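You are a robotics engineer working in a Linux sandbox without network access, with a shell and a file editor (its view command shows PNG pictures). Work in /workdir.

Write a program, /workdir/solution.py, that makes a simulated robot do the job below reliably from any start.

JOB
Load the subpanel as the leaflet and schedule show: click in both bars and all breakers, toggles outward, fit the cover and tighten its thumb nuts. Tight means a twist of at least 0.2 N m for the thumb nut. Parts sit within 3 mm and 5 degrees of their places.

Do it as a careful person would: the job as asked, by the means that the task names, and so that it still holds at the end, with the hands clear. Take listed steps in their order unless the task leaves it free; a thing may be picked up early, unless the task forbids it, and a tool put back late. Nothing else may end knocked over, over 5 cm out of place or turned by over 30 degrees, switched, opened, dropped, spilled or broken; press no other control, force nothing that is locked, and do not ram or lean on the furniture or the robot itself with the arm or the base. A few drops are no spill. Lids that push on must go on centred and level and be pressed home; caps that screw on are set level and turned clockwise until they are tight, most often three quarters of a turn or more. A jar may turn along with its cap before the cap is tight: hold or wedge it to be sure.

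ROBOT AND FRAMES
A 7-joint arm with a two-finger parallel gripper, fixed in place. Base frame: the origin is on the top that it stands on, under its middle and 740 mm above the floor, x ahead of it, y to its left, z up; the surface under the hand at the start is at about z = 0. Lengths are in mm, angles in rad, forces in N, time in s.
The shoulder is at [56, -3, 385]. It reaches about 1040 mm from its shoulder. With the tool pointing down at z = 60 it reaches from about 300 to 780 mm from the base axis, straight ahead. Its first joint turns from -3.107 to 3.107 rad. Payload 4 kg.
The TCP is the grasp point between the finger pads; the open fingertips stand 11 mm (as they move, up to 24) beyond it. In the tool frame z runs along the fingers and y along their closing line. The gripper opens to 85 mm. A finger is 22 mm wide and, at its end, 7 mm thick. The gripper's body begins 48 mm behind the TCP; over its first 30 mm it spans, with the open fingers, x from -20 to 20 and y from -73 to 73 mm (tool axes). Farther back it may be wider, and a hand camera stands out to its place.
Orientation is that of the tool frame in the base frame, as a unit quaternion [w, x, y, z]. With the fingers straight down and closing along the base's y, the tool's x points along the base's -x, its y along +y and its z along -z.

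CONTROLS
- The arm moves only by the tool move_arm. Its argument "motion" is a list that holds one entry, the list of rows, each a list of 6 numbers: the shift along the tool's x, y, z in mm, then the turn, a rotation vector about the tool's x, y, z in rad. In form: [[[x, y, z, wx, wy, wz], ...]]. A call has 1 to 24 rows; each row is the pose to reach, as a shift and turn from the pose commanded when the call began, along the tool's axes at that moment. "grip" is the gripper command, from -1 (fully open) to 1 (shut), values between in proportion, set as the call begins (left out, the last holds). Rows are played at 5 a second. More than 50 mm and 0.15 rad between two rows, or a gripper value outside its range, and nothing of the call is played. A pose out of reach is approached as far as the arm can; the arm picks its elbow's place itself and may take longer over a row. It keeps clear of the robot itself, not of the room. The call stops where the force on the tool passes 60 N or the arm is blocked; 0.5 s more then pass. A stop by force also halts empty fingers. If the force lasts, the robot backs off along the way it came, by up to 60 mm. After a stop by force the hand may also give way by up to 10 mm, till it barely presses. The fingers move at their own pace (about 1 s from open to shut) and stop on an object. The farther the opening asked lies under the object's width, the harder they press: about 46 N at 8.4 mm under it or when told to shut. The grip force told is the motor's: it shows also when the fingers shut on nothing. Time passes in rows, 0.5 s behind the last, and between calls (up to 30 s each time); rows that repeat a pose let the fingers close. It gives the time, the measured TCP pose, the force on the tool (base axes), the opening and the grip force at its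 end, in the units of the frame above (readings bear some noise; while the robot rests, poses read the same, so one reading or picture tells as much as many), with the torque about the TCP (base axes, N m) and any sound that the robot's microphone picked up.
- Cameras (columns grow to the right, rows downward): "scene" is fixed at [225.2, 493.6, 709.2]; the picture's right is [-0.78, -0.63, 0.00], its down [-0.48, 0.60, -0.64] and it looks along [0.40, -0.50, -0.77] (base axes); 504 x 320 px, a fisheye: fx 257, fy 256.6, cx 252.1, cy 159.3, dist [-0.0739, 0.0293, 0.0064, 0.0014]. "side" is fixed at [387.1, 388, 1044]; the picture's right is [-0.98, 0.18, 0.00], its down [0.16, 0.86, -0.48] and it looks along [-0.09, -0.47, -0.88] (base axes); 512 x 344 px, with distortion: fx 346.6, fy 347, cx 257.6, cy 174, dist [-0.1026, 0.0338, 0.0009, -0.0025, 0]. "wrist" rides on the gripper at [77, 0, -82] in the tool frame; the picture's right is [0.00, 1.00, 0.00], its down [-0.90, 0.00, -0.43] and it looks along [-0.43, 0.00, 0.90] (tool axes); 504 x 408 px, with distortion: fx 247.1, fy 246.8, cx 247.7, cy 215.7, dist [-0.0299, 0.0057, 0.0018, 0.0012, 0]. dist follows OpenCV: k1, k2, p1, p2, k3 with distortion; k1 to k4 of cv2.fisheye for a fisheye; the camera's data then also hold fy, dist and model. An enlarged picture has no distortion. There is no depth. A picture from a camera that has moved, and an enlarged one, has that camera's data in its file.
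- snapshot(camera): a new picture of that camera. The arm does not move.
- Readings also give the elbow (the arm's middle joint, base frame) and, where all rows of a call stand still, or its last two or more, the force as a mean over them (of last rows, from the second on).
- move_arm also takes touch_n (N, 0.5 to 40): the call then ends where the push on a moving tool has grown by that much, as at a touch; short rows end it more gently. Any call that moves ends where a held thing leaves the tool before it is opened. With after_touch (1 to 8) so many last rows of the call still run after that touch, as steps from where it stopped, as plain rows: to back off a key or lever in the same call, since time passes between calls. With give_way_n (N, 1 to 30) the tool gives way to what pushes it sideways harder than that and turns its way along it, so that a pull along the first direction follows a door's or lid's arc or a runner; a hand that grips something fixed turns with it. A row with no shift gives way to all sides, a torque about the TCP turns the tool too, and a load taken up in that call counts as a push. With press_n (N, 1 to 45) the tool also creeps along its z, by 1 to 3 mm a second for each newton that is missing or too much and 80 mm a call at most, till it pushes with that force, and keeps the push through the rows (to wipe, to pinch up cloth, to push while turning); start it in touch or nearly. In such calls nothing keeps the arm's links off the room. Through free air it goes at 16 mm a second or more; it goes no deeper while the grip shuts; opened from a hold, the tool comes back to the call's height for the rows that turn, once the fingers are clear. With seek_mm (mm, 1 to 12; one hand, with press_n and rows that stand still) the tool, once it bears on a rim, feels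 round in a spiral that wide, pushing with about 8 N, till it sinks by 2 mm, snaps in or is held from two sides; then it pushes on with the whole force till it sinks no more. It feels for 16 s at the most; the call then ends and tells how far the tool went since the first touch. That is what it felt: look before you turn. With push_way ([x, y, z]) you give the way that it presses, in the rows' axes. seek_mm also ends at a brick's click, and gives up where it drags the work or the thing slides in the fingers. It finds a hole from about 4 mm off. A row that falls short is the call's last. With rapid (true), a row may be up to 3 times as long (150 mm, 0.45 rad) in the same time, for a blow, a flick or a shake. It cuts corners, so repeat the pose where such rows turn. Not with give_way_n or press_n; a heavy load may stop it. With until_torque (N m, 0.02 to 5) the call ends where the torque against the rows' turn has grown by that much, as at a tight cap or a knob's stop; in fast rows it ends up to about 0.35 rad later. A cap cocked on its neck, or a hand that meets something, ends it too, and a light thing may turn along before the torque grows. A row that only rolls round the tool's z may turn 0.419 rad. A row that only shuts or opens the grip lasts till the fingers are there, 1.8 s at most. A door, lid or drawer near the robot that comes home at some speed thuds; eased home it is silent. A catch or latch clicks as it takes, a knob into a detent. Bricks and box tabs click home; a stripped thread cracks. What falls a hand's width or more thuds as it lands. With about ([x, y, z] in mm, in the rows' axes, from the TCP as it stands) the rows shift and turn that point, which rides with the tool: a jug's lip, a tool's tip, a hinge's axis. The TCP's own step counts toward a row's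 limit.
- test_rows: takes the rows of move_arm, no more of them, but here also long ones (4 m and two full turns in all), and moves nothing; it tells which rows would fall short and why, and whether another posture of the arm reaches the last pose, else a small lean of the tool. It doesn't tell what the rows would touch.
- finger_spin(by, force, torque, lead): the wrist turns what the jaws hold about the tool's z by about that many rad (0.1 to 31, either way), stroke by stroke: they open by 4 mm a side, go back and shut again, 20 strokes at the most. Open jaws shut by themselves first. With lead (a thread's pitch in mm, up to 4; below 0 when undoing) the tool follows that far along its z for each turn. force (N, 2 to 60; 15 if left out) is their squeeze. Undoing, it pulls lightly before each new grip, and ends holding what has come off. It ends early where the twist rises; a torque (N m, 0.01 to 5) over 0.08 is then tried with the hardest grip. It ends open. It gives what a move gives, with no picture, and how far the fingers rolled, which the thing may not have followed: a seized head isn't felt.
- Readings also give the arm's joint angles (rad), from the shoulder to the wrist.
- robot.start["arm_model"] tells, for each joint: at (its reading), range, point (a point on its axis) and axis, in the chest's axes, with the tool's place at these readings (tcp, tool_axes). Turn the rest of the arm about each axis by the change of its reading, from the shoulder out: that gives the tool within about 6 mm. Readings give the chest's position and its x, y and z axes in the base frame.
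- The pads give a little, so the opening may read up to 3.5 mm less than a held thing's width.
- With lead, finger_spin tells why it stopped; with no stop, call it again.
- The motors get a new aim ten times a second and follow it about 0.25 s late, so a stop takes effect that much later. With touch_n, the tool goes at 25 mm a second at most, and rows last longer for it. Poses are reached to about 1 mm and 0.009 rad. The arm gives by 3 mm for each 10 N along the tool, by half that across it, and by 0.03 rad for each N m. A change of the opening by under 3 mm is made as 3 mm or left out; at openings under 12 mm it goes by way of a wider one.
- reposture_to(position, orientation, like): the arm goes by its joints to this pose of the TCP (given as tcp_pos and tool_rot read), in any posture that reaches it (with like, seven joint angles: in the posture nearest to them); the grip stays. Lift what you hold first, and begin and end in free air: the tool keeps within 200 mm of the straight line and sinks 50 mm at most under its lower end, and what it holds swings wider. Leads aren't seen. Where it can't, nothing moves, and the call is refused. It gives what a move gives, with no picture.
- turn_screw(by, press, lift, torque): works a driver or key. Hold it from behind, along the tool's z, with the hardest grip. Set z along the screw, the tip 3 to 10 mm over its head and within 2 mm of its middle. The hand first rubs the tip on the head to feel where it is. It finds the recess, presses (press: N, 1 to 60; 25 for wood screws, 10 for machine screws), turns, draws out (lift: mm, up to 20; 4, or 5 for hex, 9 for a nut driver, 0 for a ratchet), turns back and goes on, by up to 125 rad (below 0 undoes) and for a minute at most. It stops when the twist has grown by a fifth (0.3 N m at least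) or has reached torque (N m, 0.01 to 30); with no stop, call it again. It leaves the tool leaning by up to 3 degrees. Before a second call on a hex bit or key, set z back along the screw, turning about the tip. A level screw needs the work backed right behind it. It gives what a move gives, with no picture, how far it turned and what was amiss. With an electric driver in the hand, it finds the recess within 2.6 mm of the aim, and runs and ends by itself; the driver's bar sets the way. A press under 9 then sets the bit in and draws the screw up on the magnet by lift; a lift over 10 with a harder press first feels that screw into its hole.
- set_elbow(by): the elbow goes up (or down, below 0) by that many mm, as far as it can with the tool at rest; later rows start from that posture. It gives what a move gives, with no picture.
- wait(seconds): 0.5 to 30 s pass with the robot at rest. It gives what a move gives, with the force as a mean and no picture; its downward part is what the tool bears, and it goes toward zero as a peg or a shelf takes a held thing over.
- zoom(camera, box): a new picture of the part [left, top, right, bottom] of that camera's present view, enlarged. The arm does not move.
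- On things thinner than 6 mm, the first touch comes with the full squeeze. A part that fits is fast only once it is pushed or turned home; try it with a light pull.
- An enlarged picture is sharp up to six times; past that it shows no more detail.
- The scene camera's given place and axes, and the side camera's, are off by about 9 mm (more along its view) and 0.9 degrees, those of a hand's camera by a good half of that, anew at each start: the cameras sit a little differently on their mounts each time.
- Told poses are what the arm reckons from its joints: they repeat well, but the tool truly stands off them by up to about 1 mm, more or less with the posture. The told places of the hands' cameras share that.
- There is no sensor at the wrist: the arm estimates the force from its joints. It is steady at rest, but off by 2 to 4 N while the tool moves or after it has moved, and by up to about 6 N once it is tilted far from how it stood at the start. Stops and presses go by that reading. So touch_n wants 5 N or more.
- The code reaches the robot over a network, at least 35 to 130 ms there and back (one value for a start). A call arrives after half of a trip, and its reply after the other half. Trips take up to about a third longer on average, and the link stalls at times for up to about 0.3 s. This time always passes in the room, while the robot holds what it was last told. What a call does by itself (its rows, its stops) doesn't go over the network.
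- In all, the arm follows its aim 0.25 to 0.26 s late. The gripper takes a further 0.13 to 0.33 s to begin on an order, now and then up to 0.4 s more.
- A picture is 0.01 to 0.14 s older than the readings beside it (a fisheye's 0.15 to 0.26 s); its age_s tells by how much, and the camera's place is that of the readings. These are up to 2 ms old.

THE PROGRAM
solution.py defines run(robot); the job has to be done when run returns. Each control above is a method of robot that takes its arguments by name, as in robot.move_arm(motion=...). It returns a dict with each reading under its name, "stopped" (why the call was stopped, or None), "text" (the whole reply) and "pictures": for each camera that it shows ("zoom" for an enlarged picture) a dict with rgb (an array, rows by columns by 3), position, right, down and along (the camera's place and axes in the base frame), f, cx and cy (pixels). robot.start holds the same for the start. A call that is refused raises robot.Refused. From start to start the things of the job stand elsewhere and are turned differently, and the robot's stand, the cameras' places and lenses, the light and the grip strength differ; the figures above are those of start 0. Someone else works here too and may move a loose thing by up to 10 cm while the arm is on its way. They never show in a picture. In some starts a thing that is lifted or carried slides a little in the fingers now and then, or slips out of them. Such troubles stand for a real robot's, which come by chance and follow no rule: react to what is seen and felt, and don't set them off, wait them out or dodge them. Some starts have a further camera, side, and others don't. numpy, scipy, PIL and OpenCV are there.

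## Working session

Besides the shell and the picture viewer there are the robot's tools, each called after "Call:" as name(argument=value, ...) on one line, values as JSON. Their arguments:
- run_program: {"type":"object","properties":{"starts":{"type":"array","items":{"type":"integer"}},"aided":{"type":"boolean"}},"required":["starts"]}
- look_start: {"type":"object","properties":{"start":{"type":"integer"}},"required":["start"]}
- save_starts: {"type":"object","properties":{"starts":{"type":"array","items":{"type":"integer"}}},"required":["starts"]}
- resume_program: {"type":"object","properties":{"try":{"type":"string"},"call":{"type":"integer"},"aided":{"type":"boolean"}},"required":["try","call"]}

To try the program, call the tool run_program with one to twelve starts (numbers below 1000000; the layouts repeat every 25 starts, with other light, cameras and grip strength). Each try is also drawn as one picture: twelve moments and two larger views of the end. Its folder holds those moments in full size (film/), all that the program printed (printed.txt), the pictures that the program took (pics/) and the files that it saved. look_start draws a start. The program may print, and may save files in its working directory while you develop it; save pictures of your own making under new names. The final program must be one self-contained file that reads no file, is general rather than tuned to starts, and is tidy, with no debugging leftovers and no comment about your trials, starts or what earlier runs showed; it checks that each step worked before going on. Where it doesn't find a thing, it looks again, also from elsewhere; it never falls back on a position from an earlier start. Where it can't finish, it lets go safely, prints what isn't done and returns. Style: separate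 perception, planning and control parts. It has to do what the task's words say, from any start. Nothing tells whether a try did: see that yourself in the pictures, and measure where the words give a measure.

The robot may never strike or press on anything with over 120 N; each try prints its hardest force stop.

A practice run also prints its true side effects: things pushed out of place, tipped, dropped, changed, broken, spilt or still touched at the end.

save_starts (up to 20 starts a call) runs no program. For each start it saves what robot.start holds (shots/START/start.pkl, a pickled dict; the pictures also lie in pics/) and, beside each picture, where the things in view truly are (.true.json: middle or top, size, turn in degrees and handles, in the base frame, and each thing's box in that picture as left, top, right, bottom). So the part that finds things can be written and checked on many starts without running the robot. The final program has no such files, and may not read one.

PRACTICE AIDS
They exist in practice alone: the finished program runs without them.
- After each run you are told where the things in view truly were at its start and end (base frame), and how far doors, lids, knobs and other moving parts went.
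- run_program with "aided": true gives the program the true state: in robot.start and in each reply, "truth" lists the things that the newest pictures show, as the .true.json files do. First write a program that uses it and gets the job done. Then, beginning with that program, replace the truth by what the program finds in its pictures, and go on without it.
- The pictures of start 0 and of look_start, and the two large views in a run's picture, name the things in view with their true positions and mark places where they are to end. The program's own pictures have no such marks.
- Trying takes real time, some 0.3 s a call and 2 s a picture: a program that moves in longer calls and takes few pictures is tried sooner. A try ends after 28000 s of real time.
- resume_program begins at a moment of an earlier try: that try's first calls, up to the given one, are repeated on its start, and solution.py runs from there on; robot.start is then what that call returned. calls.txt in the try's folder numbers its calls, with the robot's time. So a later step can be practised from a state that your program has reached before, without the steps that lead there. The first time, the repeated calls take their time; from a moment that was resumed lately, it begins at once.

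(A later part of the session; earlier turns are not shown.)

```bash
cd /workdir && cat src/g_job.py
```

```text
# ======================================================================================
# Control: looking round
# ======================================================================================

class Scout:
    """Takes the hand clear of everything from pose to pose, and the camera to what must be seen."""
    TALL = STAND + box(2000, 2000, (0, 325))        # nothing on the worktop is higher
    BEHIND = box(670, (180, 540), (0, 320))         # where the boards stand, in the panel's frame
    LOOKS = [(380, 0, -2.2), (220, 0, -2.2), (300, 36, None), (220, 0, -0.7),       # distance, slant, wrist's roll
             (220, 0, 0.7), (300, -36, None), (220, 0, 2.2), (380, 0, 2.2)]

    def __init__(self, arm):
        self.arm, self.scene, self.part = arm, None, None       # `part` is the one in hand
        self.unseen = Boxes()                                   # room to keep out of for now
        self.failed = []                                        # poses of the tool at which a grip did not work

    def obstacles(self):
        known = self.scene and self.scene.panel is not None
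        return self.scene.solids(without=self.part) + self.unseen if known else self.TALL

    def route(self, goal, obstacles=None):
        body = hand(int(round(self.arm.opening)))
        if self.arm.held:
            body += self.part.model.shape.body.at(inverse(self.arm.held.pose))
        return plan_route(self.arm.tool, goal, body, self.obstacles() if obstacles is None else obstacles)

    def go(self, goal, obstacles=None):
        self.arm.follow(self.route(goal, obstacles))

    def go_to_first(self, goals, obstacles=None):
        """Takes the hand to the first of these poses that it can get to, and tells which that is."""
        for k, goal in enumerate(goals[:10]):
            try:
                route = self.route(goal, obstacles)
            except Setback:
                continue
            self.arm.follow(route)
            return k
        raise Setback('the hand cannot get there')

    def go_to_see(self, points, distance, sides=FROM_ABOVE, without=None):
        self.go_to_first(lookouts(points, sides, distance, self.arm.tool, int(round(self.arm.opening)),
                                  self.obstacles(), self.scene.solids(without=without)))

    def survey(self):
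        """Finds the panel, the boards and the parts."""
        arm, views = self.arm, []
        arm.slide(shift(max(0, 395 - arm.tool[2, 3]) * Z) @ arm.tool @ twist(arm.joints[6] / 3 * Z), 45)
        for distance in (480, 580):
            for swing in np.linspace(-105, 93, 7)[::-1 if arm.tool[1, 3] > 0 else 1]:
                self.go(overlook(swing, distance), self.TALL)
                views.append(arm.look())
            self.scene = Scene(table_shade(views))
            if any(self.measure_panel(guess) for guess in self.scene.panel_guesses(views)):
                break
        else:
            raise Setback('the panel is not to be seen')
        for view in views:
            view.remount(arm.mount)
        self.find_boards(views)
        views += self.tour()
        self.scene.find_boards(views)
        self.scene.search(views, *self.scene.region(), MODELS)

    def find_boards(self, views):
        """Finds the leaflet and the schedule in these pictures, or else in more, taken from their front."""
        panel = self.scene.panel
        self.scene.find_boards(views)
        self.unseen = self.BEHIND.at(panel)
        for x in (-350, 0, 350):
            if len(self.scene.boards) < 2:
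                with suppress(Setback):
                    self.go_to_see(apply(panel, [x, 300, 120] + 80 * CUBE), 450, facing(-panel[:3, 1]))
                    views.append(self.arm.look())
                    self.scene.find_boards(views)
        self.unseen = Boxes()

    def measure_panel(self, guess):
        """Tells whether the panel is near the guess. If so, looks at it from near and far and with the hand
        turned every way, which also tells how the camera sits on its mount."""
        arm, sightings = self.arm, []

        def look(pose, distance, obstacles, sides=FROM_ABOVE, roll=None):
            corners = PANEL_HULL.at(pose).corners()
            self.go_to_first(lookouts(corners, sides, distance, arm.tool, int(FULL_OPENING), obstacles, roll=roll),
                             obstacles)
            view = arm.look(corners, 12 if sightings else 80)
            found = sight_panel(pose, view, 20 if sightings else 80)
            if found.score > 0.45:
                sightings.append((view, inverse(view.pose) @ found.pose))
                arm.mount, pose = calibrate(sightings)
            return pose

        with suppress(Setback):
            guess = look(guess, 470, self.TALL)
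        if not sightings:
            return False
        low = STAND + box(2000, 2000, (0, 90)) + self.BEHIND.at(guess)
        for distance, slant, roll in self.LOOKS:
            with suppress(Setback):
                guess = look(guess, distance, low, sides_near(slanted(slant, guess[:3, 0])), roll)
        self.scene.panel = guess
        return True

    def tour(self, sides=FROM_ABOVE):
        """Pictures that between them show the whole worktop from above."""
        unseen, views = self.scene.ground(), []
        blockers = self.scene.fixtures() + PANEL_HULL.at(self.scene.panel)
        for _ in range(18):
            apart = np.linalg.norm(unseen[:, None] - unseen, axis=2)
            gain = (apart < 170).sum(1) / (np.linalg.norm(unseen - self.arm.tool[:3, 3], axis=1) + 100)
            if not len(unseen):
                break
            apart = apart[gain.argmax()]
            done = apart < 90
            with suppress(Setback):
                self.go_to_see(unseen[apart < 170], 340, sides)
                views.append(self.arm.look())
                done |= covered(views[-1], unseen, blockers)
            unseen = unseen[~done]
        return views

    def inspect(self, part, sides):
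        """Looks closely at a part and round it; returns what lies there now, if anything."""
        corners, middle = part.body.corners(), part.middle
        self.go_to_see(corners, 380 if part.model is PLATE else 260, sides, without=part)
        views = [self.arm.look(), self.arm.look(corners, 25)]
        now = self.update(views, middle)
        if now and now.model in BARS:
            for side in (1, -1):
                if now.screws < 0.8:
                    with suppress(Setback):
                        self.go_to_see(now.body.corners(), 240, facing(side * now.pose[:3, 2]), without=now)
                        views.append(self.arm.look(now.body.corners()))
                        self.scene.track(views[1:])
        return now

    def update(self, views, spot, reach=130):
        self.scene.track(views)
        self.scene.search(views, spot - reach, spot + reach, MODELS[1:], thorough=True)
        near = [part for part in self.scene.loose if np.linalg.norm((part.middle - spot)[:2]) < 30]
        return max(near, key=lambda part: part.score, default=None)

    def rummage(self, model, spot, needed):
        """Looks from five sides for a part that lies on or against something near a spot; returns it, if any."""
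        scene, views, space = self.scene, [], spot * (X + Y) + 40 * Z + CUBE * [150, 150, 40]
        scene.loose = [part for part in scene.loose if part.model is not model
                       or not part.lodged and part.score > SURE or abs(part.middle - spot)[:2].max() > 150]
        for way in [Z] + [slanted(24, heading(angle)) for angle in range(0, 360, 90)]:
            with suppress(Setback):
                self.go_to_see(space, 370, sides_near(way))
                views.append(self.arm.look(space, 20))
        if not views:
            return None
        found = fit(scene.assembly(), scene.panel, views, FLAT, 5)
        if found.score > LIKELY and found.seen > 0.5:
            scene.move_panel(found.pose)
        return scene.search_space(views, space.min(0), space.max(0), model, needed)

    def find(self, kind):
        """A loose part of this kind that a close look has just borne out."""
        sides = FROM_ABOVE
        for attempt in range(3):
            passed = []
            while candidates := [part for part in self.scene.candidates(kind, doubtful=attempt > 0)
                                 if all(np.linalg.norm(part.middle - spot) > 20 for spot in passed)]:
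                part = min(candidates, key=lambda each: 6 * each.misfits.get(kind, 1) + self.effort(each))
                passed.append(part.middle)
                part = self.inspect(part, sides)
                if part and part.kind is kind and part.sharp:
                    return part
            sides = sides_near(slanted(25, heading(120 * attempt)))
            views = self.tour(sides)
            self.scene.track(views)
            self.scene.search(views, *self.scene.region(), MODELS, thorough=attempt > 0)
        raise Missing(f'no {kind.name} is to be seen')

    def effort(self, part):
        """How hard a part is to take, by the room round it, how well it was seen, and earlier failures."""
        cramped = min(grip_costs(part.pose, part.model.grips, self.scene.solids(without=part)).min(), 5)
        failures = sum(np.linalg.norm(tool[:3, 3] - part.middle) < 50 for tool in self.failed)
        return cramped - 4 * part.score + 2 * failures


# ======================================================================================
# Control: the job
# ======================================================================================

class Job(Scout):
    ATTEMPTS = 12
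    NUDGES = [(0, 0), (0, -0.8), (0, 0.8), (0.8, 0), (-0.8, 0), (1.3, -1.3), (-1.3, -1.3), (1.3, 1.3), (-1.3, 1.3)]

    def __init__(self, arm):
        super().__init__(arm)
        self.view = None        # the last picture of the part in hand
        self.nut = None         # where the nut that was set on last will be once it is tight
        self.turns = 0.0        # how far it has been turned
        self.astray = []        # parts that fell: the model, where it fell, and the score that a sighting needs

    def complete(self, place):
        self.fill(place)
        self.reseat()
        if place.kind is THUMB_NUT:
            self.screw_down(place)

    def fill(self, place):
        """Brings a part of the right kind to its place and makes it fast, with several attempts."""
        searched_panel = False
        for _ in range(self.ATTEMPTS):
            try:
                self.retrieve()
                self.bring(self.find(place.kind), place)
                return
            except Missing:
                if searched_panel:
                    raise
                self.astray.append((place.kind.model, self.scene.panel[:3, 3], FAINTLY))
                searched_panel = True
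            except Setback as setback:
                print(f'{place.kind.name}, {place.where}: {setback}; trying again')
                self.recover()
        raise Setback(f'the {place.kind.name} would not go to its place')

    def bring(self, part, place):
        for _ in range(5):
            transfer = Transfer(self.scene, part, place)
            self.pick_up(part, transfer)
            target, is_place = self.carry(transfer)
            if is_place:
                return self.install(place, target)
            unsure = self.arm.held.play
            self.set_down(target)
            if unsure:
                part = self.find(place.kind)
        raise Setback('it could not be turned the right way')

    def pick_up(self, part, transfer):
        grips = transfer.grips(part)
        if not grips:
            raise Setback('there is no room for the fingers')
        grips.sort(key=lambda grip: sum(max(difference(part.pose @ grip.pose, tool)) < 12 for tool in self.failed))
        self.take(part, grips)
        self.arm.slide(shift(20 * Z) @ self.arm.aim, 10)

    def take(self, part, grips, in_panel=False):
        """Closes the fingers on a part, with the first of these grips that the hand can get to."""
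        arm = self.arm
        arm.set_fingers(grips[0].opening(in_panel))
        grip = grips[self.go_to_first([part.pose @ grip.pose @ shift(-APPROACH * Z) for grip in grips])]
        arm.set_fingers(grip.opening(in_panel))
        self.failed.append(part.pose @ grip.pose)
        view = arm.look(part.body.corners())
        found = fit(part.model.shape, part.pose, [view], NEARLY_FLAT, 5, self.scene.solids(without=part))
        if found.score < 0.35 or difference(found.pose, part.pose)[0] > 4.5:
            raise Setback('it is no longer where it was')
        part.pose = found.pose
        tool = part.pose @ grip.pose
        arm.slide(tool @ shift(-APPROACH * Z))
        if arm.touch(tool, 12, 5.0):
            arm.back_off()
            raise Setback('the fingers met something')
        arm.settle(tool, 0.8)
        arm.set_fingers(0)
        if not grip.width - 4 < arm.opening < grip.width + grip.play + 3:
            arm.set_fingers(grip.opening(in_panel))
            arm.back_off()
            raise Setback('the fingers did not close on it as they should')
        self.failed.pop()
        taken = inverse(part.pose) @ arm.tool
        self.part, arm.held = part, replace(grip, pose=shift(taken[:3, 3] - grip.pose[:3, 3]) @ grip.pose)

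    def carry(self, transfer):
        """Takes the part to hover over its next stop; returns that, and whether it is the part's place."""
        for _ in range(4):
            target, is_place = self.hover(transfer)
            if self.arm.held.play or self.check_hold(target):
                return target, is_place
        raise Setback('it keeps sliding in the fingers')

    def hover(self, transfer):
        targets = transfer.targets(self.arm.held)
        return targets[self.go_to_first([shift((self.part.model.hover if is_place else 25) * Z) @ target
                                         @ self.arm.held.pose for target, is_place in targets])]

    def check_hold(self, target):
        """Measures how the part lies in the fingers, and tells whether it has stayed put; if not, this grip
        no longer serves to fit it. What lies behind it can mislead, so bad news gets a second look."""
        arm = self.arm
        found, slid = self.measure_hold(target)
        if slid or found.score < 0.3:
            self.go_to_first([shift(apply(turn(Z, bearing(target[:3, 0]) + angle), [9, 11, 14])) @ arm.aim
                              for angle in range(0, 360, 90)] + [arm.aim])
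            found, slid = self.measure_hold(target)
        if found.score < 0.25:
            raise Setback('it cannot be made out in the fingers')
        arm.held.pose = inverse(found.pose) @ self.view.tool
        arm.held.firm &= not slid
        return not slid

    def measure_hold(self, target):
        """Fits the part in hand to a picture that also shows where it is to go."""
        arm, part, shape = self.arm, self.part, self.part.model.shape
        poses = (arm.tool @ inverse(arm.held.pose), target)
        self.view = arm.look(np.vstack([shape.body.at(pose).corners() for pose in poses]), 45)
        return fit_in_hand(shape, arm.held, part.pose[2, :3], self.view, self.scene.solids(without=part))

    def set_down(self, target):
        tool = target @ self.arm.held.pose
        self.arm.slide(shift(max(self.arm.tool[2, 3] - tool[2, 3], 3) * Z) @ tool)
        self.arm.touch(shift(-12 * Z) @ tool)
        self.part.pose = target
        self.let_go()

    def let_go(self, in_panel=False):
        self.arm.ease()
        self.arm.set_fingers(self.arm.held.opening(in_panel))
        self.part = None
        self.arm.back_off()

    def install(self, place, target):
        arm, part, scene = self.arm, self.part, self.scene
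        reference = LOADED if part.model in (PLATE, KNOB) else scene.assembly()
        hiding = solid(part.model.shape.body.at(arm.tool @ inverse(arm.held.pose)),
                       *(each.body for each in scene.fitted if each.model in (PLATE, KNOB)))
        panel = fit(reference, scene.panel, [self.view], ALMOST_FIXED, 2.5, hiding).pose
        seen = panel @ inverse(scene.panel) @ target
        if part.model is PLATE:
            self.seat_cover(seen)
        elif part.model is KNOB:
            self.start_nut(seen)
        else:
            self.click_in(seen, panel)
        part.pose = target
        scene.loose.remove(part)
        scene.fitted.append(part)
        scene.move_panel(panel)
        self.let_go(in_panel=True)

    def lower(self, target, clear, home, axes):
        """Lowers the part from `clear` mm above its place, a little aside each time, and yields
        whenever it has come within `home` mm of it. Gives up once the part has slid in the fingers."""
        arm, seat, snaps = self.arm, target @ self.arm.held.pose, self.arm.snaps
        creep = np.zeros(3)     # how far feeling about has shifted it in the fingers

        def height():
            return arm.tool[2, 3] - seat[2, 3]

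        for nudge in self.NUDGES:
            aside = axes[:3, :2] @ nudge - creep
            arm.settle(shift(aside + clear * Z) @ seat)
            arm.touch(shift(aside - 4 * Z) @ seat)
            slid = height() >= home and self.measure_hold(target)[1]
            if height() >= home and not slid:
                arm.press(10, seek_mm=3)
            if height() < home or arm.snaps > snaps:
                yield
                slid = height() < -3.5
            arm.ease()
            arm.slide(shift((seat[2, 3] + clear - arm.aim[2, 3]) * Z) @ arm.aim)
            if slid:
                break
            found, slid = self.measure_hold(target)
            if found.score > LIKELY and not slid:
                creep = (found.pose - arm.tool @ inverse(arm.held.pose))[:3, 3] * (X + Y)
        arm.slide(shift(self.part.model.hover * Z) @ seat)
        raise Setback('it does not go in')

    def click_in(self, target, panel):
        arm, snaps = self.arm, self.arm.snaps
        seat = shift(-3 * panel[:3, 1] * (self.part.model in BREAKERS)) @ target @ arm.held.pose
        arm.slide(shift(self.part.model.hover * Z) @ seat)
        if arm.touch(shift(9 * Z) @ seat, 10, 5.0):
            arm.slide(shift(self.part.model.hover * Z) @ seat)
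            raise Setback('something is in its way')
        for _ in self.lower(target, 7, 3, panel):
            if self.press_home(snaps):
                return

    def press_home(self, snaps):
        """Presses ever harder until a snap is heard beyond so many; tells whether one was."""
        for force in (32, 45):
            if self.arm.snaps == snaps:
                self.arm.press(force)
        return self.arm.snaps > snaps

    def reseat(self):
        """Presses the fitted parts home again, the nearest first, while one is known to have come loose."""
        arm, here = self.arm, self.arm.tool[:3, 3]
        for part in sorted(self.scene.fitted[:-1], key=lambda each: np.linalg.norm(each.middle - here)):
            if not arm.pops:
                return
            grips = [grip for grip in part.model.grips if grip.firm]
            costs = grip_costs(part.pose, grips, self.scene.solids(without=part), True)[0]
            self.take(part, [grips[k] for k in np.argsort(costs)], in_panel=True)
            arm.pops -= self.press_home(arm.snaps)
            self.let_go(in_panel=True)
        arm.pops = 0

    def seat_cover(self, target):
        for _ in self.lower(target, 22, 2, target):
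            return self.arm.press(12)

    def start_nut(self, target):
        """Sets a nut over the stud's tip, down to where the thread begins."""
        next(self.lower(target, 19, 10, target))
        self.nut = shift((self.arm.tool @ inverse(self.arm.held.pose))[:3, 3] * (X + Y) + target[2, 3] * Z)
        self.turns = 0.0

    def screw_down(self, place):
        """Tightens the nut that was just set on. If that fails, looks for it, and sets it on anew if it is gone."""
        for _ in range(4):
            part = self.scene.fitted[-1]
            try:
                return self.tighten(part)
            except Setback as setback:
                print(f'{place.kind.name}, {place.where}: {setback}; trying again')
            self.go_to_see(part.body.corners(), 260, without=part)
            guess = shift(max(THREAD - self.turns, 0) * Z) @ self.nut
            found = fit(NUT, guess, [self.arm.look(part.body.corners(), 40)], FLAT, 20)
            if found.score > LIKELY:
                self.nut = shift((found.pose - guess)[:3, 3]) @ self.nut
            else:
                self.scene.fitted.pop()
                self.fill(place)
        raise Setback('the nut cannot be tightened')

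    def tighten(self, part):
        """Turns the nut down its thread, stroke by stroke, until it is tight."""
        arm = self.arm
        grip, length = plan_strokes(self.nut, self.scene.solids(without=part))
        self.go(self.nut @ grip.pose @ shift(-APPROACH * Z))
        try:
            while self.turns < THREAD + 6:
                rise = shift(max(THREAD - self.turns, 0) * Z)
                arm.settle(rise @ self.nut @ grip.pose, 0.9)
                arm.set_fingers(0)
                if arm.opening < grip.width - 4:
                    raise Setback('the jaws missed it')
                self.nut = centred(self.nut, grip, arm.tool)
                if self.twist(rise @ self.nut, grip, length, self.turns > THREAD + 0.3):
                    return
                self.nut, self.turns = centred(self.nut, grip, arm.tool), self.turns + length / 360
                arm.set_fingers(grip.opening())
                arm.play(stroke(rise @ self.nut, grip, length, 0))
            raise Setback('it does not get tight')
        finally:
            arm.set_fingers(grip.opening())
            arm.back_off()

    def twist(self, nut, grip, length, overdue):
        """One clockwise stroke, in single steps wherever the nut resists; tells whether it is tight.
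        A tight nut stays behind, and its corners force the jaws apart: that takes about 0.5 N m."""
        arm, angle = self.arm, 0.0
        while angle < length - 8 and (overdue or arm.play(stroke(nut, grip, angle, length), until_torque=0.3)):
            angle = max(angle, (10 - bearing((inverse(nut) @ arm.tool @ inverse(grip.pose))[:3, 0])) % 360 - 10)
            narrowest = arm.opening
            for tool in stroke(nut, grip, angle, min(angle + 60, length)):
                arm.play([tool, tool])
                narrowest = min(narrowest, arm.opening)
                if arm.opening > narrowest + 1.1:
                    return True
            angle += 60
        return False

    def recover(self):
        """Gets the hand free after a setback: a part in it is set aside, one that fell is looked for."""
        for attempt in range(3):
            if self.arm.held:
                with suppress(Setback):
                    self.set_aside(by_touch=attempt > 0)
        if self.arm.held:
            raise Setback('the hand cannot get rid of a part')
        if self.part:
            with suppress(Setback):
                self.look_for_fallen()

    def set_aside(self, by_touch):
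        transfer = Transfer(self.scene, self.part, None)
        if by_touch:
            self.arm.touch(shift(40 * Z) @ self.arm.aim, 20, 5.0)
        self.set_down((self.hover if by_touch else self.carry)(transfer)[0])

    def look_for_fallen(self):
        def count():
            return sum(part.model is model and part.score > 0.4 for part in self.scene.loose)

        model, spot = self.part.model, self.arm.tool[:3, 3] * (X + Y)
        self.scene.loose.remove(self.part)
        self.astray.append((model, spot, FAINTLY))
        self.part, before = None, count()
        self.arm.set_fingers(self.arm.opening + 20)
        self.go_to_see(spot + 60 * CUBE * (X + Y) + 10 * Z, 330)
        self.arm.set_fingers(FULL_OPENING)
        self.update([self.arm.look()], spot, 250)
        if count() > before:
            self.astray.pop()
            if PANEL_HULL.at(self.scene.panel).distance(spot[None]).min() == 0:
                self.astray.append((model, spot, PLAINLY))

    def retrieve(self):
        """Finds the parts that have come to lie on or against something, and lays them flat on the table."""
        while self.astray:
            (model, spot, needed), middle = self.astray[-1], self.scene.panel[:3, 3]
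            part = self.rummage(model, spot, needed)
            if not part and 30 < np.linalg.norm((spot - middle)[:2]) < 300:
                part = self.rummage(model, middle, needed)
            if part and part.lodged:
                self.astray[-1], transfer = (model, part.middle, PLAINLY), Transfer(self.scene, part, None)
                self.pick_up(part, transfer)
            self.astray.pop()
            if self.arm.held:
                self.set_down(self.carry(transfer)[0])

    def stand_clear(self):
        """Lowers onto whatever is below anything that is still in hand, and takes the hand up and away."""
        arm = self.arm
        if arm.held:
            with suppress(Setback):
                arm.touch(shift(-arm.tool[2, 3] * Z) @ arm.tool)
                self.let_go()
        try:
            self.go(overlook(np.clip(bearing(arm.tool[:3, 3] - SHOULDER), -90, 90)))
        except Setback:
            arm.touch(shift(max(200 - arm.tool[2, 3], 0) * Z) @ arm.tool, 15, 5.0)


def run(robot):
    job, todo = Job(Arm(robot)), list(PLACES)
    try:
        job.survey()
        while todo:
            job.complete(todo[0])
            todo.pop(0)
    except Setback as setback:
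        print(f'Stopped: {setback}. Not done:', '; '.join(f'{place.kind.name} ({place.where})' for place in todo))
    with suppress(Setback):
        job.stand_clear()
```

```bash
cd /workdir && cat src/f_control.py && cat dev/lg.sh
```

```text
# ======================================================================================
# Control: the arm, its fingers and its camera
# ======================================================================================

def spaced(tools, steps):
    """Rows along a path of poses, `steps` mm apart; a turn counts by how far it swings the wrist."""
    tools = np.asarray(tools)
    moves = np.linalg.norm(np.diff(tools[:, :3, 3], axis=0), axis=1)
    turns = np.linalg.norm(rotvec(inverse(tools[:-1]) @ tools[1:]), axis=1)
    progress = np.r_[0, np.cumsum(np.maximum(moves, 330 * turns) / steps + 1e-6)]
    marks = np.interp(np.linspace(0, progress[-1], int(progress[-1]) + 2)[1:], progress, np.arange(len(tools)))
    return [blend(tools[int(mark)], tools[int(np.ceil(mark))], mark % 1) for mark in marks]


class Arm:
    """Moves the tool and keeps the latest readings. `aim` is the pose last commanded."""
    STIFFNESS = np.array([6.0, 6.0, 2.9])       # N for each mm that the arm gives, along the tool's axes

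    def __init__(self, robot):
        self.robot, self.mount = robot, SAME
        self.held = None                    # the grip on the part in hand
        self.snaps, self.pops = 0, 0        # how often a part was heard to go home, and to come loose
        self.read(robot.start)
        self.aim, self.camera_offsets = self.tool, []
        self.asked = self.opening           # the opening last commanded
        self.idle = self.force              # the force as it read before the latest touch
        self.lens = self.view(robot.start['pictures']['wrist'])

    def call(self, control, **arguments):
        try:
            return getattr(self.robot, control)(**arguments)
        except self.robot.Refused as refusal:
            raise Setback(f'{control} was refused: {refusal}') from refusal

    def read(self, reply):
        self.tool = shift(reply['tcp_pos'])
        self.tool[:3, :3] = Rotation.from_quat(np.roll(reply['tool_rot'], -1)).as_matrix()
        self.force, self.torque = np.array(reply['ft_force']), np.array(reply['torque'])
        self.opening, self.joints, self.elbow = reply['opening'], np.array(reply['joint angles']), reply['elbow']
        heard = reply['text'].partition('heard')[2]
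        self.snaps += heard.count('snap') + heard.count('click')
        self.pops += heard.count('pop')

    @property
    def free(self):
        """Whether nothing keeps the tool from its aim: it neither pushes nor is shut on something fixed."""
        return abs(self.force).max() < 8 and (self.held or self.asked > 0)

    def view(self, picture):
        """A picture as a view, with the camera's told place brought in line with the tool's."""
        told = frame(picture['position'], np.array(picture['right']), picture['along'])
        self.camera_offsets.append(told[:3, 3] - (self.tool @ CAMERA_ON_TOOL)[:3, 3])
        return View(picture, shift(-np.median(self.camera_offsets, axis=0)) @ told, self.opening, self.mount)

    def look(self, points=None, margin=12.0):
        """A picture of the hand camera: the whole view, or enlarged round some points."""
        if points is None:
            return self.view(self.call('snapshot', camera='wrist')['pictures']['wrist'])
        self.lens.told = self.tool @ CAMERA_ON_TOOL
        self.lens.remount(self.mount)
        size, pixels = self.lens.size, self.lens.project(points)
        low, high = np.clip(pixels.min(0), 0, size), np.clip(pixels.max(0), 0, size)
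        needed = high - low + 2 * margin / self.lens.grain(points.mean(0))
        half = size / 2 * np.clip((needed / size).max(), 0.17, 0.95)
        middle = np.clip((low + high) / 2, half, size - half)
        reply = self.call('zoom', camera='wrist', box=np.r_[middle - half, middle + half].tolist())
        return self.view(reply['pictures']['zoom'])

    def play(self, tools, **options):
        """Takes the tool through these poses, one row each. Tells why it stopped early, if it did."""
        while len(tools):
            tools = np.array([*spaced([self.aim, tools[0]], 48), *tools[1:]])
            steps = inverse(self.aim) @ tools[:24]
            rows = np.hstack([steps[:, :3, 3], rotvec(steps)])
            rows = rows[np.cumsum(np.linalg.norm(rows[:, 3:], axis=1) > 2.65) <= 1]
            reply = self.call('move_arm', motion=[rows.tolist()], **options)
            self.read(reply)
            self.aim, tools = tools[len(rows) - 1], tools[len(rows):]
            stop = reply['stopped'] or ('out of reach' if 'out of reach' in reply['text'] else None)
            if stop:
                self.aim = self.tool
            elif self.free and 'grip' not in options:
                distance, angle = difference(self.aim, self.tool)
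                self.aim = blend(self.aim, self.tool, 1 if distance > 2.5 or angle > 1.5 else 0.25)
            if self.held and reply['stopped'] and not options:
                self.read(self.call('wait', seconds=0.5))
            if self.held and self.opening < self.held.width - 6:
                self.held = None
                raise Setback('it slipped out of the fingers')
            if stop:
                return stop
        return None

    def follow(self, route):
        """Goes along a planned route, more slowly where there is little room, and keeps the elbow up."""
        rows, last = [], self.aim
        for tools, gaps in route:
            rows += spaced([last, *tools[1:]], np.clip(1.2 * np.minimum(gaps[1:], gaps[:-1]), 12, 45))
            last = rows[-1]
            rows += [last] * int(gaps[-1] < 40)
        for piece in np.array_split(rows, len(rows) // 24 + 1):
            stop = self.play(piece)
            if stop:
                raise Setback(f'the arm was held up on its way: {stop}')
            if Posture(self.tool).elbow[0, 2] - self.elbow[2] > 10:
                self.read(self.call('set_elbow', by=300))

    def slide(self, goal, step=15.0, **options):
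        """Goes straight to a pose."""
        return self.play(spaced([self.aim, goal], step), **options)

    def settle(self, goal, tolerance=0.45):
        """Goes straight to a pose nearby, and works off what the arm falls short."""
        self.slide(goal)
        force = self.force
        for _ in range(3):
            distance, angle = difference(goal, self.tool)
            if max(distance, 1.3 * angle) < tolerance or distance > 4 or np.linalg.norm(self.force - force) > 2.5:
                break
            self.slide(self.aim @ inverse(self.tool) @ goal)

    def touch(self, goal, force=8.0, step=3.0):
        """Goes gently toward a pose; tells whether something stopped the tool well short of it."""
        self.idle = self.force
        return bool(self.slide(goal, step, touch_n=force)) and difference(goal, self.tool)[0] > 2

    def press(self, force, **options):
        """Pushes straight down with this force."""
        self.play([self.aim] * 5, press_n=force, push_way=(-self.aim[2, :3]).tolist(), **options)
        self.aim = self.tool

    def ease(self):
        """Takes back what the arm has given under a push, so that it rests without strain."""
        before = np.inf
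        while 6 < (strain := np.linalg.norm(self.force - self.idle)) < 0.8 * before:
            before = strain
            self.slide(self.aim @ shift((self.force - self.idle) @ self.tool[:3, :3] / self.STIFFNESS))
        self.aim = self.tool

    def set_fingers(self, opening):
        self.held = None
        if max(abs(opening - self.opening), abs(opening - self.asked)) > 2:
            self.play([self.aim], grip=float(1 - 2 * opening / FULL_OPENING))
            self.asked = opening

    def back_off(self, distance=APPROACH):
        self.slide(self.aim @ shift(-distance * Z))
#!/bin/bash
# usage: lg.sh run [from_call] [to_call] [all]
f=$(ls -d /workdir/runs/$1* | head -1)/log.txt
awk -v a=${2:-0} -v b=${3:-99999} '/^ *[0-9]+ +[0-9]+ /{n=$1} n>=a && n<=b' $f | grep -v " pic \|fit refit" | if [ -z "$4" ]; then grep -v "^ *[0-9]* *[0-9]*    \. \|track -> gone  cpu\|search ->"; else cat; fi | sed 's/  */ /g' | cut -c1-${W:-190}
```

```bash
cd /workdir && dev/lg.sh 046_start341 575 680 all | cut -c1-230 | head -70
```

```text
 575 1108 . 1 p [333.4 158.8 88.6] F [ 1.3 -0.1 -0.6] Tz 0.17 op 41.9 q [ 0.6 0.7 0.1 2.3 -0.5 0.2 -0. ] el 709
 576 1109 . 1 p [334.9 159. 89.8] F [1.1 1.1 0.4] Tz 0.16 op 41.9 q [ 0.6 0.7 0.1 2.3 -0.5 0.2 -0. ] el 709
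 577 1111 . 4 touch_n=8.0 p [335. 158.7 82.8] F [1.8 0.3 2.9] Tz 0.03 op 41.9 q [ 0.6 0.7 0.1 2.3 -0.5 0.2 -0. ] el 703 stopped in row 4: touch
 578 1112 . 5 press_n=32 push_way= p [334.7 158.6 81.7] F [-0.1 -4.7 32.1] Tz 0.07 op 41.9 q [ 0.6 0.7 0.1 2.3 -0.5 0.2 -0. ] el 702 heard: snap
 578 1112 let_go snaps=11 pops=0
 579 1113 . 1 p [334.7 158.5 81.7] F [ 3.7 -0.3 2.6] Tz 0.0 op 41.9 q [ 0.6 0.7 0.1 2.3 -0.5 0.1 -0. ] el 702
 580 1114 . 1 grip=-0.15 p [333.9 158.4 81.6] F [1.6 1.8 3.1] Tz -0.01 op 49.1 q [ 0.6 0.7 0.1 2.3 -0.5 0.1 -0. ] el 703
 581 1116 . 3 p [333.8 158.3 116.7] F [ 0.5 -0.9 0.7] Tz 0.1 op 49.1 q [ 0.7 0.6 0.2 2.3 -0.5 0.3 -0.1] el 730
 581 1116 fill ===== 11 range breaker right column, place 4
 581 1116 inspect <range bre [490 688 25] +y s=0.54 g=1.4 mis=0.32/0.86>
 582 1120 . 16 p [458.3 652.4 184.6] F [ 0.9 -0.1 0.6] Tz 0.12 op 49.1 q [ 1.1 1.1 0.2 0.8 -0.2 1. -0.1] el 576
 584 1120 track -> gone cpu=0.1
 584 1120 search -> 6 cpu=2.1
 584 1120 inspect -> <range bre [490 689 25] +y s=0.62 g=0.4 mis=0.23/1.70> cpu=2.3
 584 1120 pick_up <range bre [490 689 25] +y s=0.62 g=0.4 mis=0.23/1.70>
 585 1126 . 1 grip=-1.0 p [457.1 652.4 184.2] F [1.8 0.2 0.1] Tz 0.17 op 85.1 q [ 1.1 1.1 0.2 0.8 -0.2 1. -0.1] el 577
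 586 1129 . 14 p [447.7 672.5 93.2] F [1.7 2.2 3. ] Tz 0.1 op 85.1 q [1.3 1.3 0.3 0.8 0.4 0.8 1.1] el 495
 587 1132 . 14 p [446.2 685. 59.7] F [-1.8 -0.3 1.9] Tz 0.16 op 85.1 q [1.4 1.4 0.3 0.7 0.6 0.9 1.5] el 440
 588 1132 fit take s=0.78 seen=0.33 [-0.1 0.8 2.6 -0. 0.1 -0. ]
 589 1134 . 1 p [450.1 684.4 60.6] F [-1.7 2. 1.1] Tz -0.01 op 85.1 q [1.4 1.4 0.3 0.7 0.6 0.9 1.5] el 440
 590 1136 . 8 touch_n=12 p [474.2 686.7 34.9] F [0.2 1.4 3.5] Tz 0.13 op 85.1 q [1.3 1.5 0.3 0.6 0.6 0.9 1.5] el 406
 591 1136 . 1 p [474.2 687.2 35.9] F [0.7 1.2 3.6] Tz 0.17 op 85.1 q [1.4 1.5 0.3 0.6 0.6 0.9 1.5] el 407
 592 1137 . 1 p [475.1 688.1 35.8] F [-0.3 1.1 4. ] Tz 0.08 op 85.1 q [1.3 1.5 0.3 0.6 0.6 0.9 1.5] el 405
 593 1139 . 1 grip=1.0 p [475.1 688. 36.1] F [0.2 0.7 4.3] Tz 0.12 op 76.0 q [1.3 1.5 0.3 0.6 0.6 0.9 1.5] el 405
 594 1140 . 3 p [474.8 688.3 55.7] F [ 0.4 1. -2. ] Tz -0.02 op 76.0 q [1.3 1.5 0.3 0.6 0.6 0.9 1.5] el 422
 594 1140 pick_up -> w=76 tilt=45 cpu=0.1
 595 1143 . 12 p [155.5 570.5 59.9] F [0.2 1.6 3.2] Tz 0.08 op 76.0 q [1.8 1.4 0.2 0.7 0.4 1.5 0.8] el 439
 596 1143 in_hand s=0.78 seen=0.21 w=409 [ 0.8 -1.7 -4. -0.1 -0.1 0. ] 
 596 1143 carry -> place=False tilt=45 cpu=2.1
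 596 1143 set_down 
 597 1146 . 1 p [158.9 567.9 59.8] F [1.1 2.4 1.5] Tz -0.11 op 76.0 q [1.8 1.4 0.2 0.7 0.4 1.5 0.8] el 443
 598 1149 . 12 touch_n=8.0 p [158.8 567.8 36.5] F [ 0. 0.4 -0.1] Tz 0.17 op 76.0 q [1.8 1.5 0.2 0.7 0.4 1.5 0.8] el 423 stopped in row 11: touch
 598 1149 let_go snaps=11 pops=0
 599 1150 . 1 grip=-1.0 p [159.1 567.8 36.5] F [0.1 0.3 2.5] Tz 0.2 op 85.1 q [1.8 1.5 0.2 0.7 0.4 1.5 0.8] el 423
 600 1152 . 3 p [137.4 579.3 60.8] F [0.2 1.2 4.8] Tz 0.01 op 85.1 q [1.8 1.5 0.2 0.6 0.4 1.6 0.8] el 422
 600 1152 pick_up <range bre [171 560 25] +y s=0.62 g=0.4 mis=0.23/1.70>
 601 1154 . 1 grip=-0.27 p [137.3 579.7 61.2] F [0. 2. 4.5] Tz 0.04 op 74.9 q [1.8 1.5 0.2 0.6 0.4 1.6 0.8] el 423
 602 1158 . 16 p [231.3 497.2 86.8] F [ 0.5 1.5 -2.3] Tz 0.27 op 74.3 q [ 0.9 1.2 -0.3 1. -0.2 1.3 1.6] el 531
 603 1160 . 15 p [227. 505.1 60.8] F [1.2 0.6 1.2] Tz 0.11 op 54.4 q [ 0.6 1.4 -0.5 1.1 -0.3 1.2 2. ] el 454 stopped in row 7: the held thing left the tool; the commanded pose is now the mea
 603 1160 SETBACK the arm was held up on its way: stopped in row 7: the held thing left the tool; the commanded pose is now the measured one
 603 1160 PRINT range breaker, right column, place 4: the arm was held up on its way: stopped in row 7: the held thing left the tool; the commanded pose is now the measured one; trying again
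 603 1160 recover 
 603 1160 inspect <range bre [171 560 25] +y s=0.62 g=0.4 mis=0.23/1.70>
 604 1162 . 7 p [215.1 536.7 184.5] F [-0.2 -1. 0.6] Tz 0.06 op 54.4 q [ 1. 0.8 -0.3 1.5 -0.1 0.9 1.6] el 673
 606 1162 track -> gone <range bre [171 560 25] +y s=0.62 g=0.4 mis=0.23/1.70> cpu=0.0
 606 1162 search -> 5 cpu=2.5
 606 1162 inspect -> None cpu=2.7
 606 1162 inspect <arc fault [231 391 12] +y s=0.70 g=1.2 mis=0.12/0.64>
 607 1166 . 6 p [248.1 342.2 172. ] F [-0.6 1.6 2.3] Tz 0.11 op 54.4 q [ 0.6 0.5 -0.3 2.2 -0.4 0.3 1.4] el 749
 609 1166 track -> gone cpu=0.1
 609 1166 search -> 5 cpu=1.7
 609 1166 inspect -> <arc fault [232 391 12] +y s=0.70 g=0.4 mis=0.13/0.54> cpu=2.0
 609 1166 tour 
 610 1170 . 5 p [306.8 406.1 226.5] F [-0.1 0.4 2.6] Tz 0.18 op 54.4 q [ 0.6 0.7 -0.1 1.7 -0.5 1. 1.1] el 712
 612 1172 . 6 p [481.7 571.5 226.3] F [ 0.1 -1.6 1.8] Tz -0.04 op 54.4 q [ 0.7 1. -0.1 1. -0.5 1. 1.1] el 612
 614 1177 . 17 p [ 426.1 -111.6 247.1] F [1. 2.4 2.3] Tz 0.37 op 54.4 q [ 0.2 0.5 0.6 1.9 -0.2 1. 0.4] el 752
 615 1178 . set_elbow by=300 p [ 426.3 -111.3 246.3] F [0. 1.6 0.4] Tz 0.27 op 54.4 q [ 0.1 0.5 0.5 1.9 -0.2 1. 0.3] el 757 OOR row 1
 617 1181 . 8 p [ 690. -198.4 246.5] F [-0.3 2. 1.2] Tz 0.18 op 54.4 q [-0.2 1.1 0.4 0.5 -0.3 1.7 0.2] el 558
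 619 1184 . 12 p [ 200.7 -226.6 233.3] F [1.7 0.8 2.4] Tz 0.12 op 54.4 q [ 0.3 0.5 1.1 2.4 0.1 0.6 -0.4] el 761
 620 1186 . set_elbow by=300 p [ 201.2 -226.8 233.4] F [2.4 0.3 1.5] Tz 0.14 op 54.4 q [-0.2 0.3 0.4 2.3 0.5 0.7 -1. ] el 786 OOR row 1
 622 1191 . 20 p [193.5 168.2 226.7] F [ 2.2 -1.1 -0.2] Tz 0.19 op 54.4 q [-0.2 0.4 -0.7 2.4 -0.3 0.7 1.2] el 773
 623 1192 . 1 p [179.3 184.2 226.6] F [ 2.4 -0.5 1. ] Tz 0.29 op 54.4 q [-0.2 0.4 -0.8 2.4 -0.3 0.7 1.2] el 766
 624 1194 . set_elbow by=300 p [179.4 183.9 226.5] F [ 2.2 -0.2 1.5] Tz 0.22 op 54.4 q [ 0.1 0.4 -0.3 2.4 -0.5 0.8 1.5] el 780 OOR row 1
 626 1197 . 7 p [273.1 -66.4 234.1] F [ 0.3 2.3 -0.6] Tz 0.29 op 54.4 q [-0.4 0.4 0.1 2.1 -0.2 1. 1.8] el 772
 628 1202 . 19 p [189.4 635.1 212.7] F [ 0.5 1.5 -0.6] Tz 0.26 op 54.4 q [ 0.9 1.1 -0.4 1. -0.3 1.2 1.2] el 585
 629 1203 . set_elbow by=300 p [189.1 635.3 212.8] F [2.6 2. 1.2] Tz 0.43 op 54.4 q [ 0.9 1.1 -0.3 1. -0.4 1.2 1.3] el 591 OOR row 1
 631 1208 . 17 p [601.3 411.8 247.4] F [-0.4 2.9 1.7] Tz 0.05 op 54.4 q [ 0.7 0.9 0.4 1.1 -0.5 1.1 -0.1] el 653
 633 1210 . 4 p [504.6 276.8 248.1] F [ 2.2 2.2 -1.3] Tz 0.16 op 54.4 q [ 0.7 0.7 0.4 1.4 -0.4 1.2 -0.1] el 696
 635 1213 . 8 p [603.7 539.6 224.7] F [0.7 1.4 2.1] Tz 0.1 op 54.4 q [ 1.1 1. 0.6 1.2 -0.4 0.5 -0.5] el 621
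 636 1215 . set_elbow by=300 p [603.6 539.8 225.1] F [2.2 1.5 1.6] Tz 0.12 op 54.4 q [ 1. 0.9 0.3 1.2 0. 0.5 -0.8] el 636 OOR row 1
```

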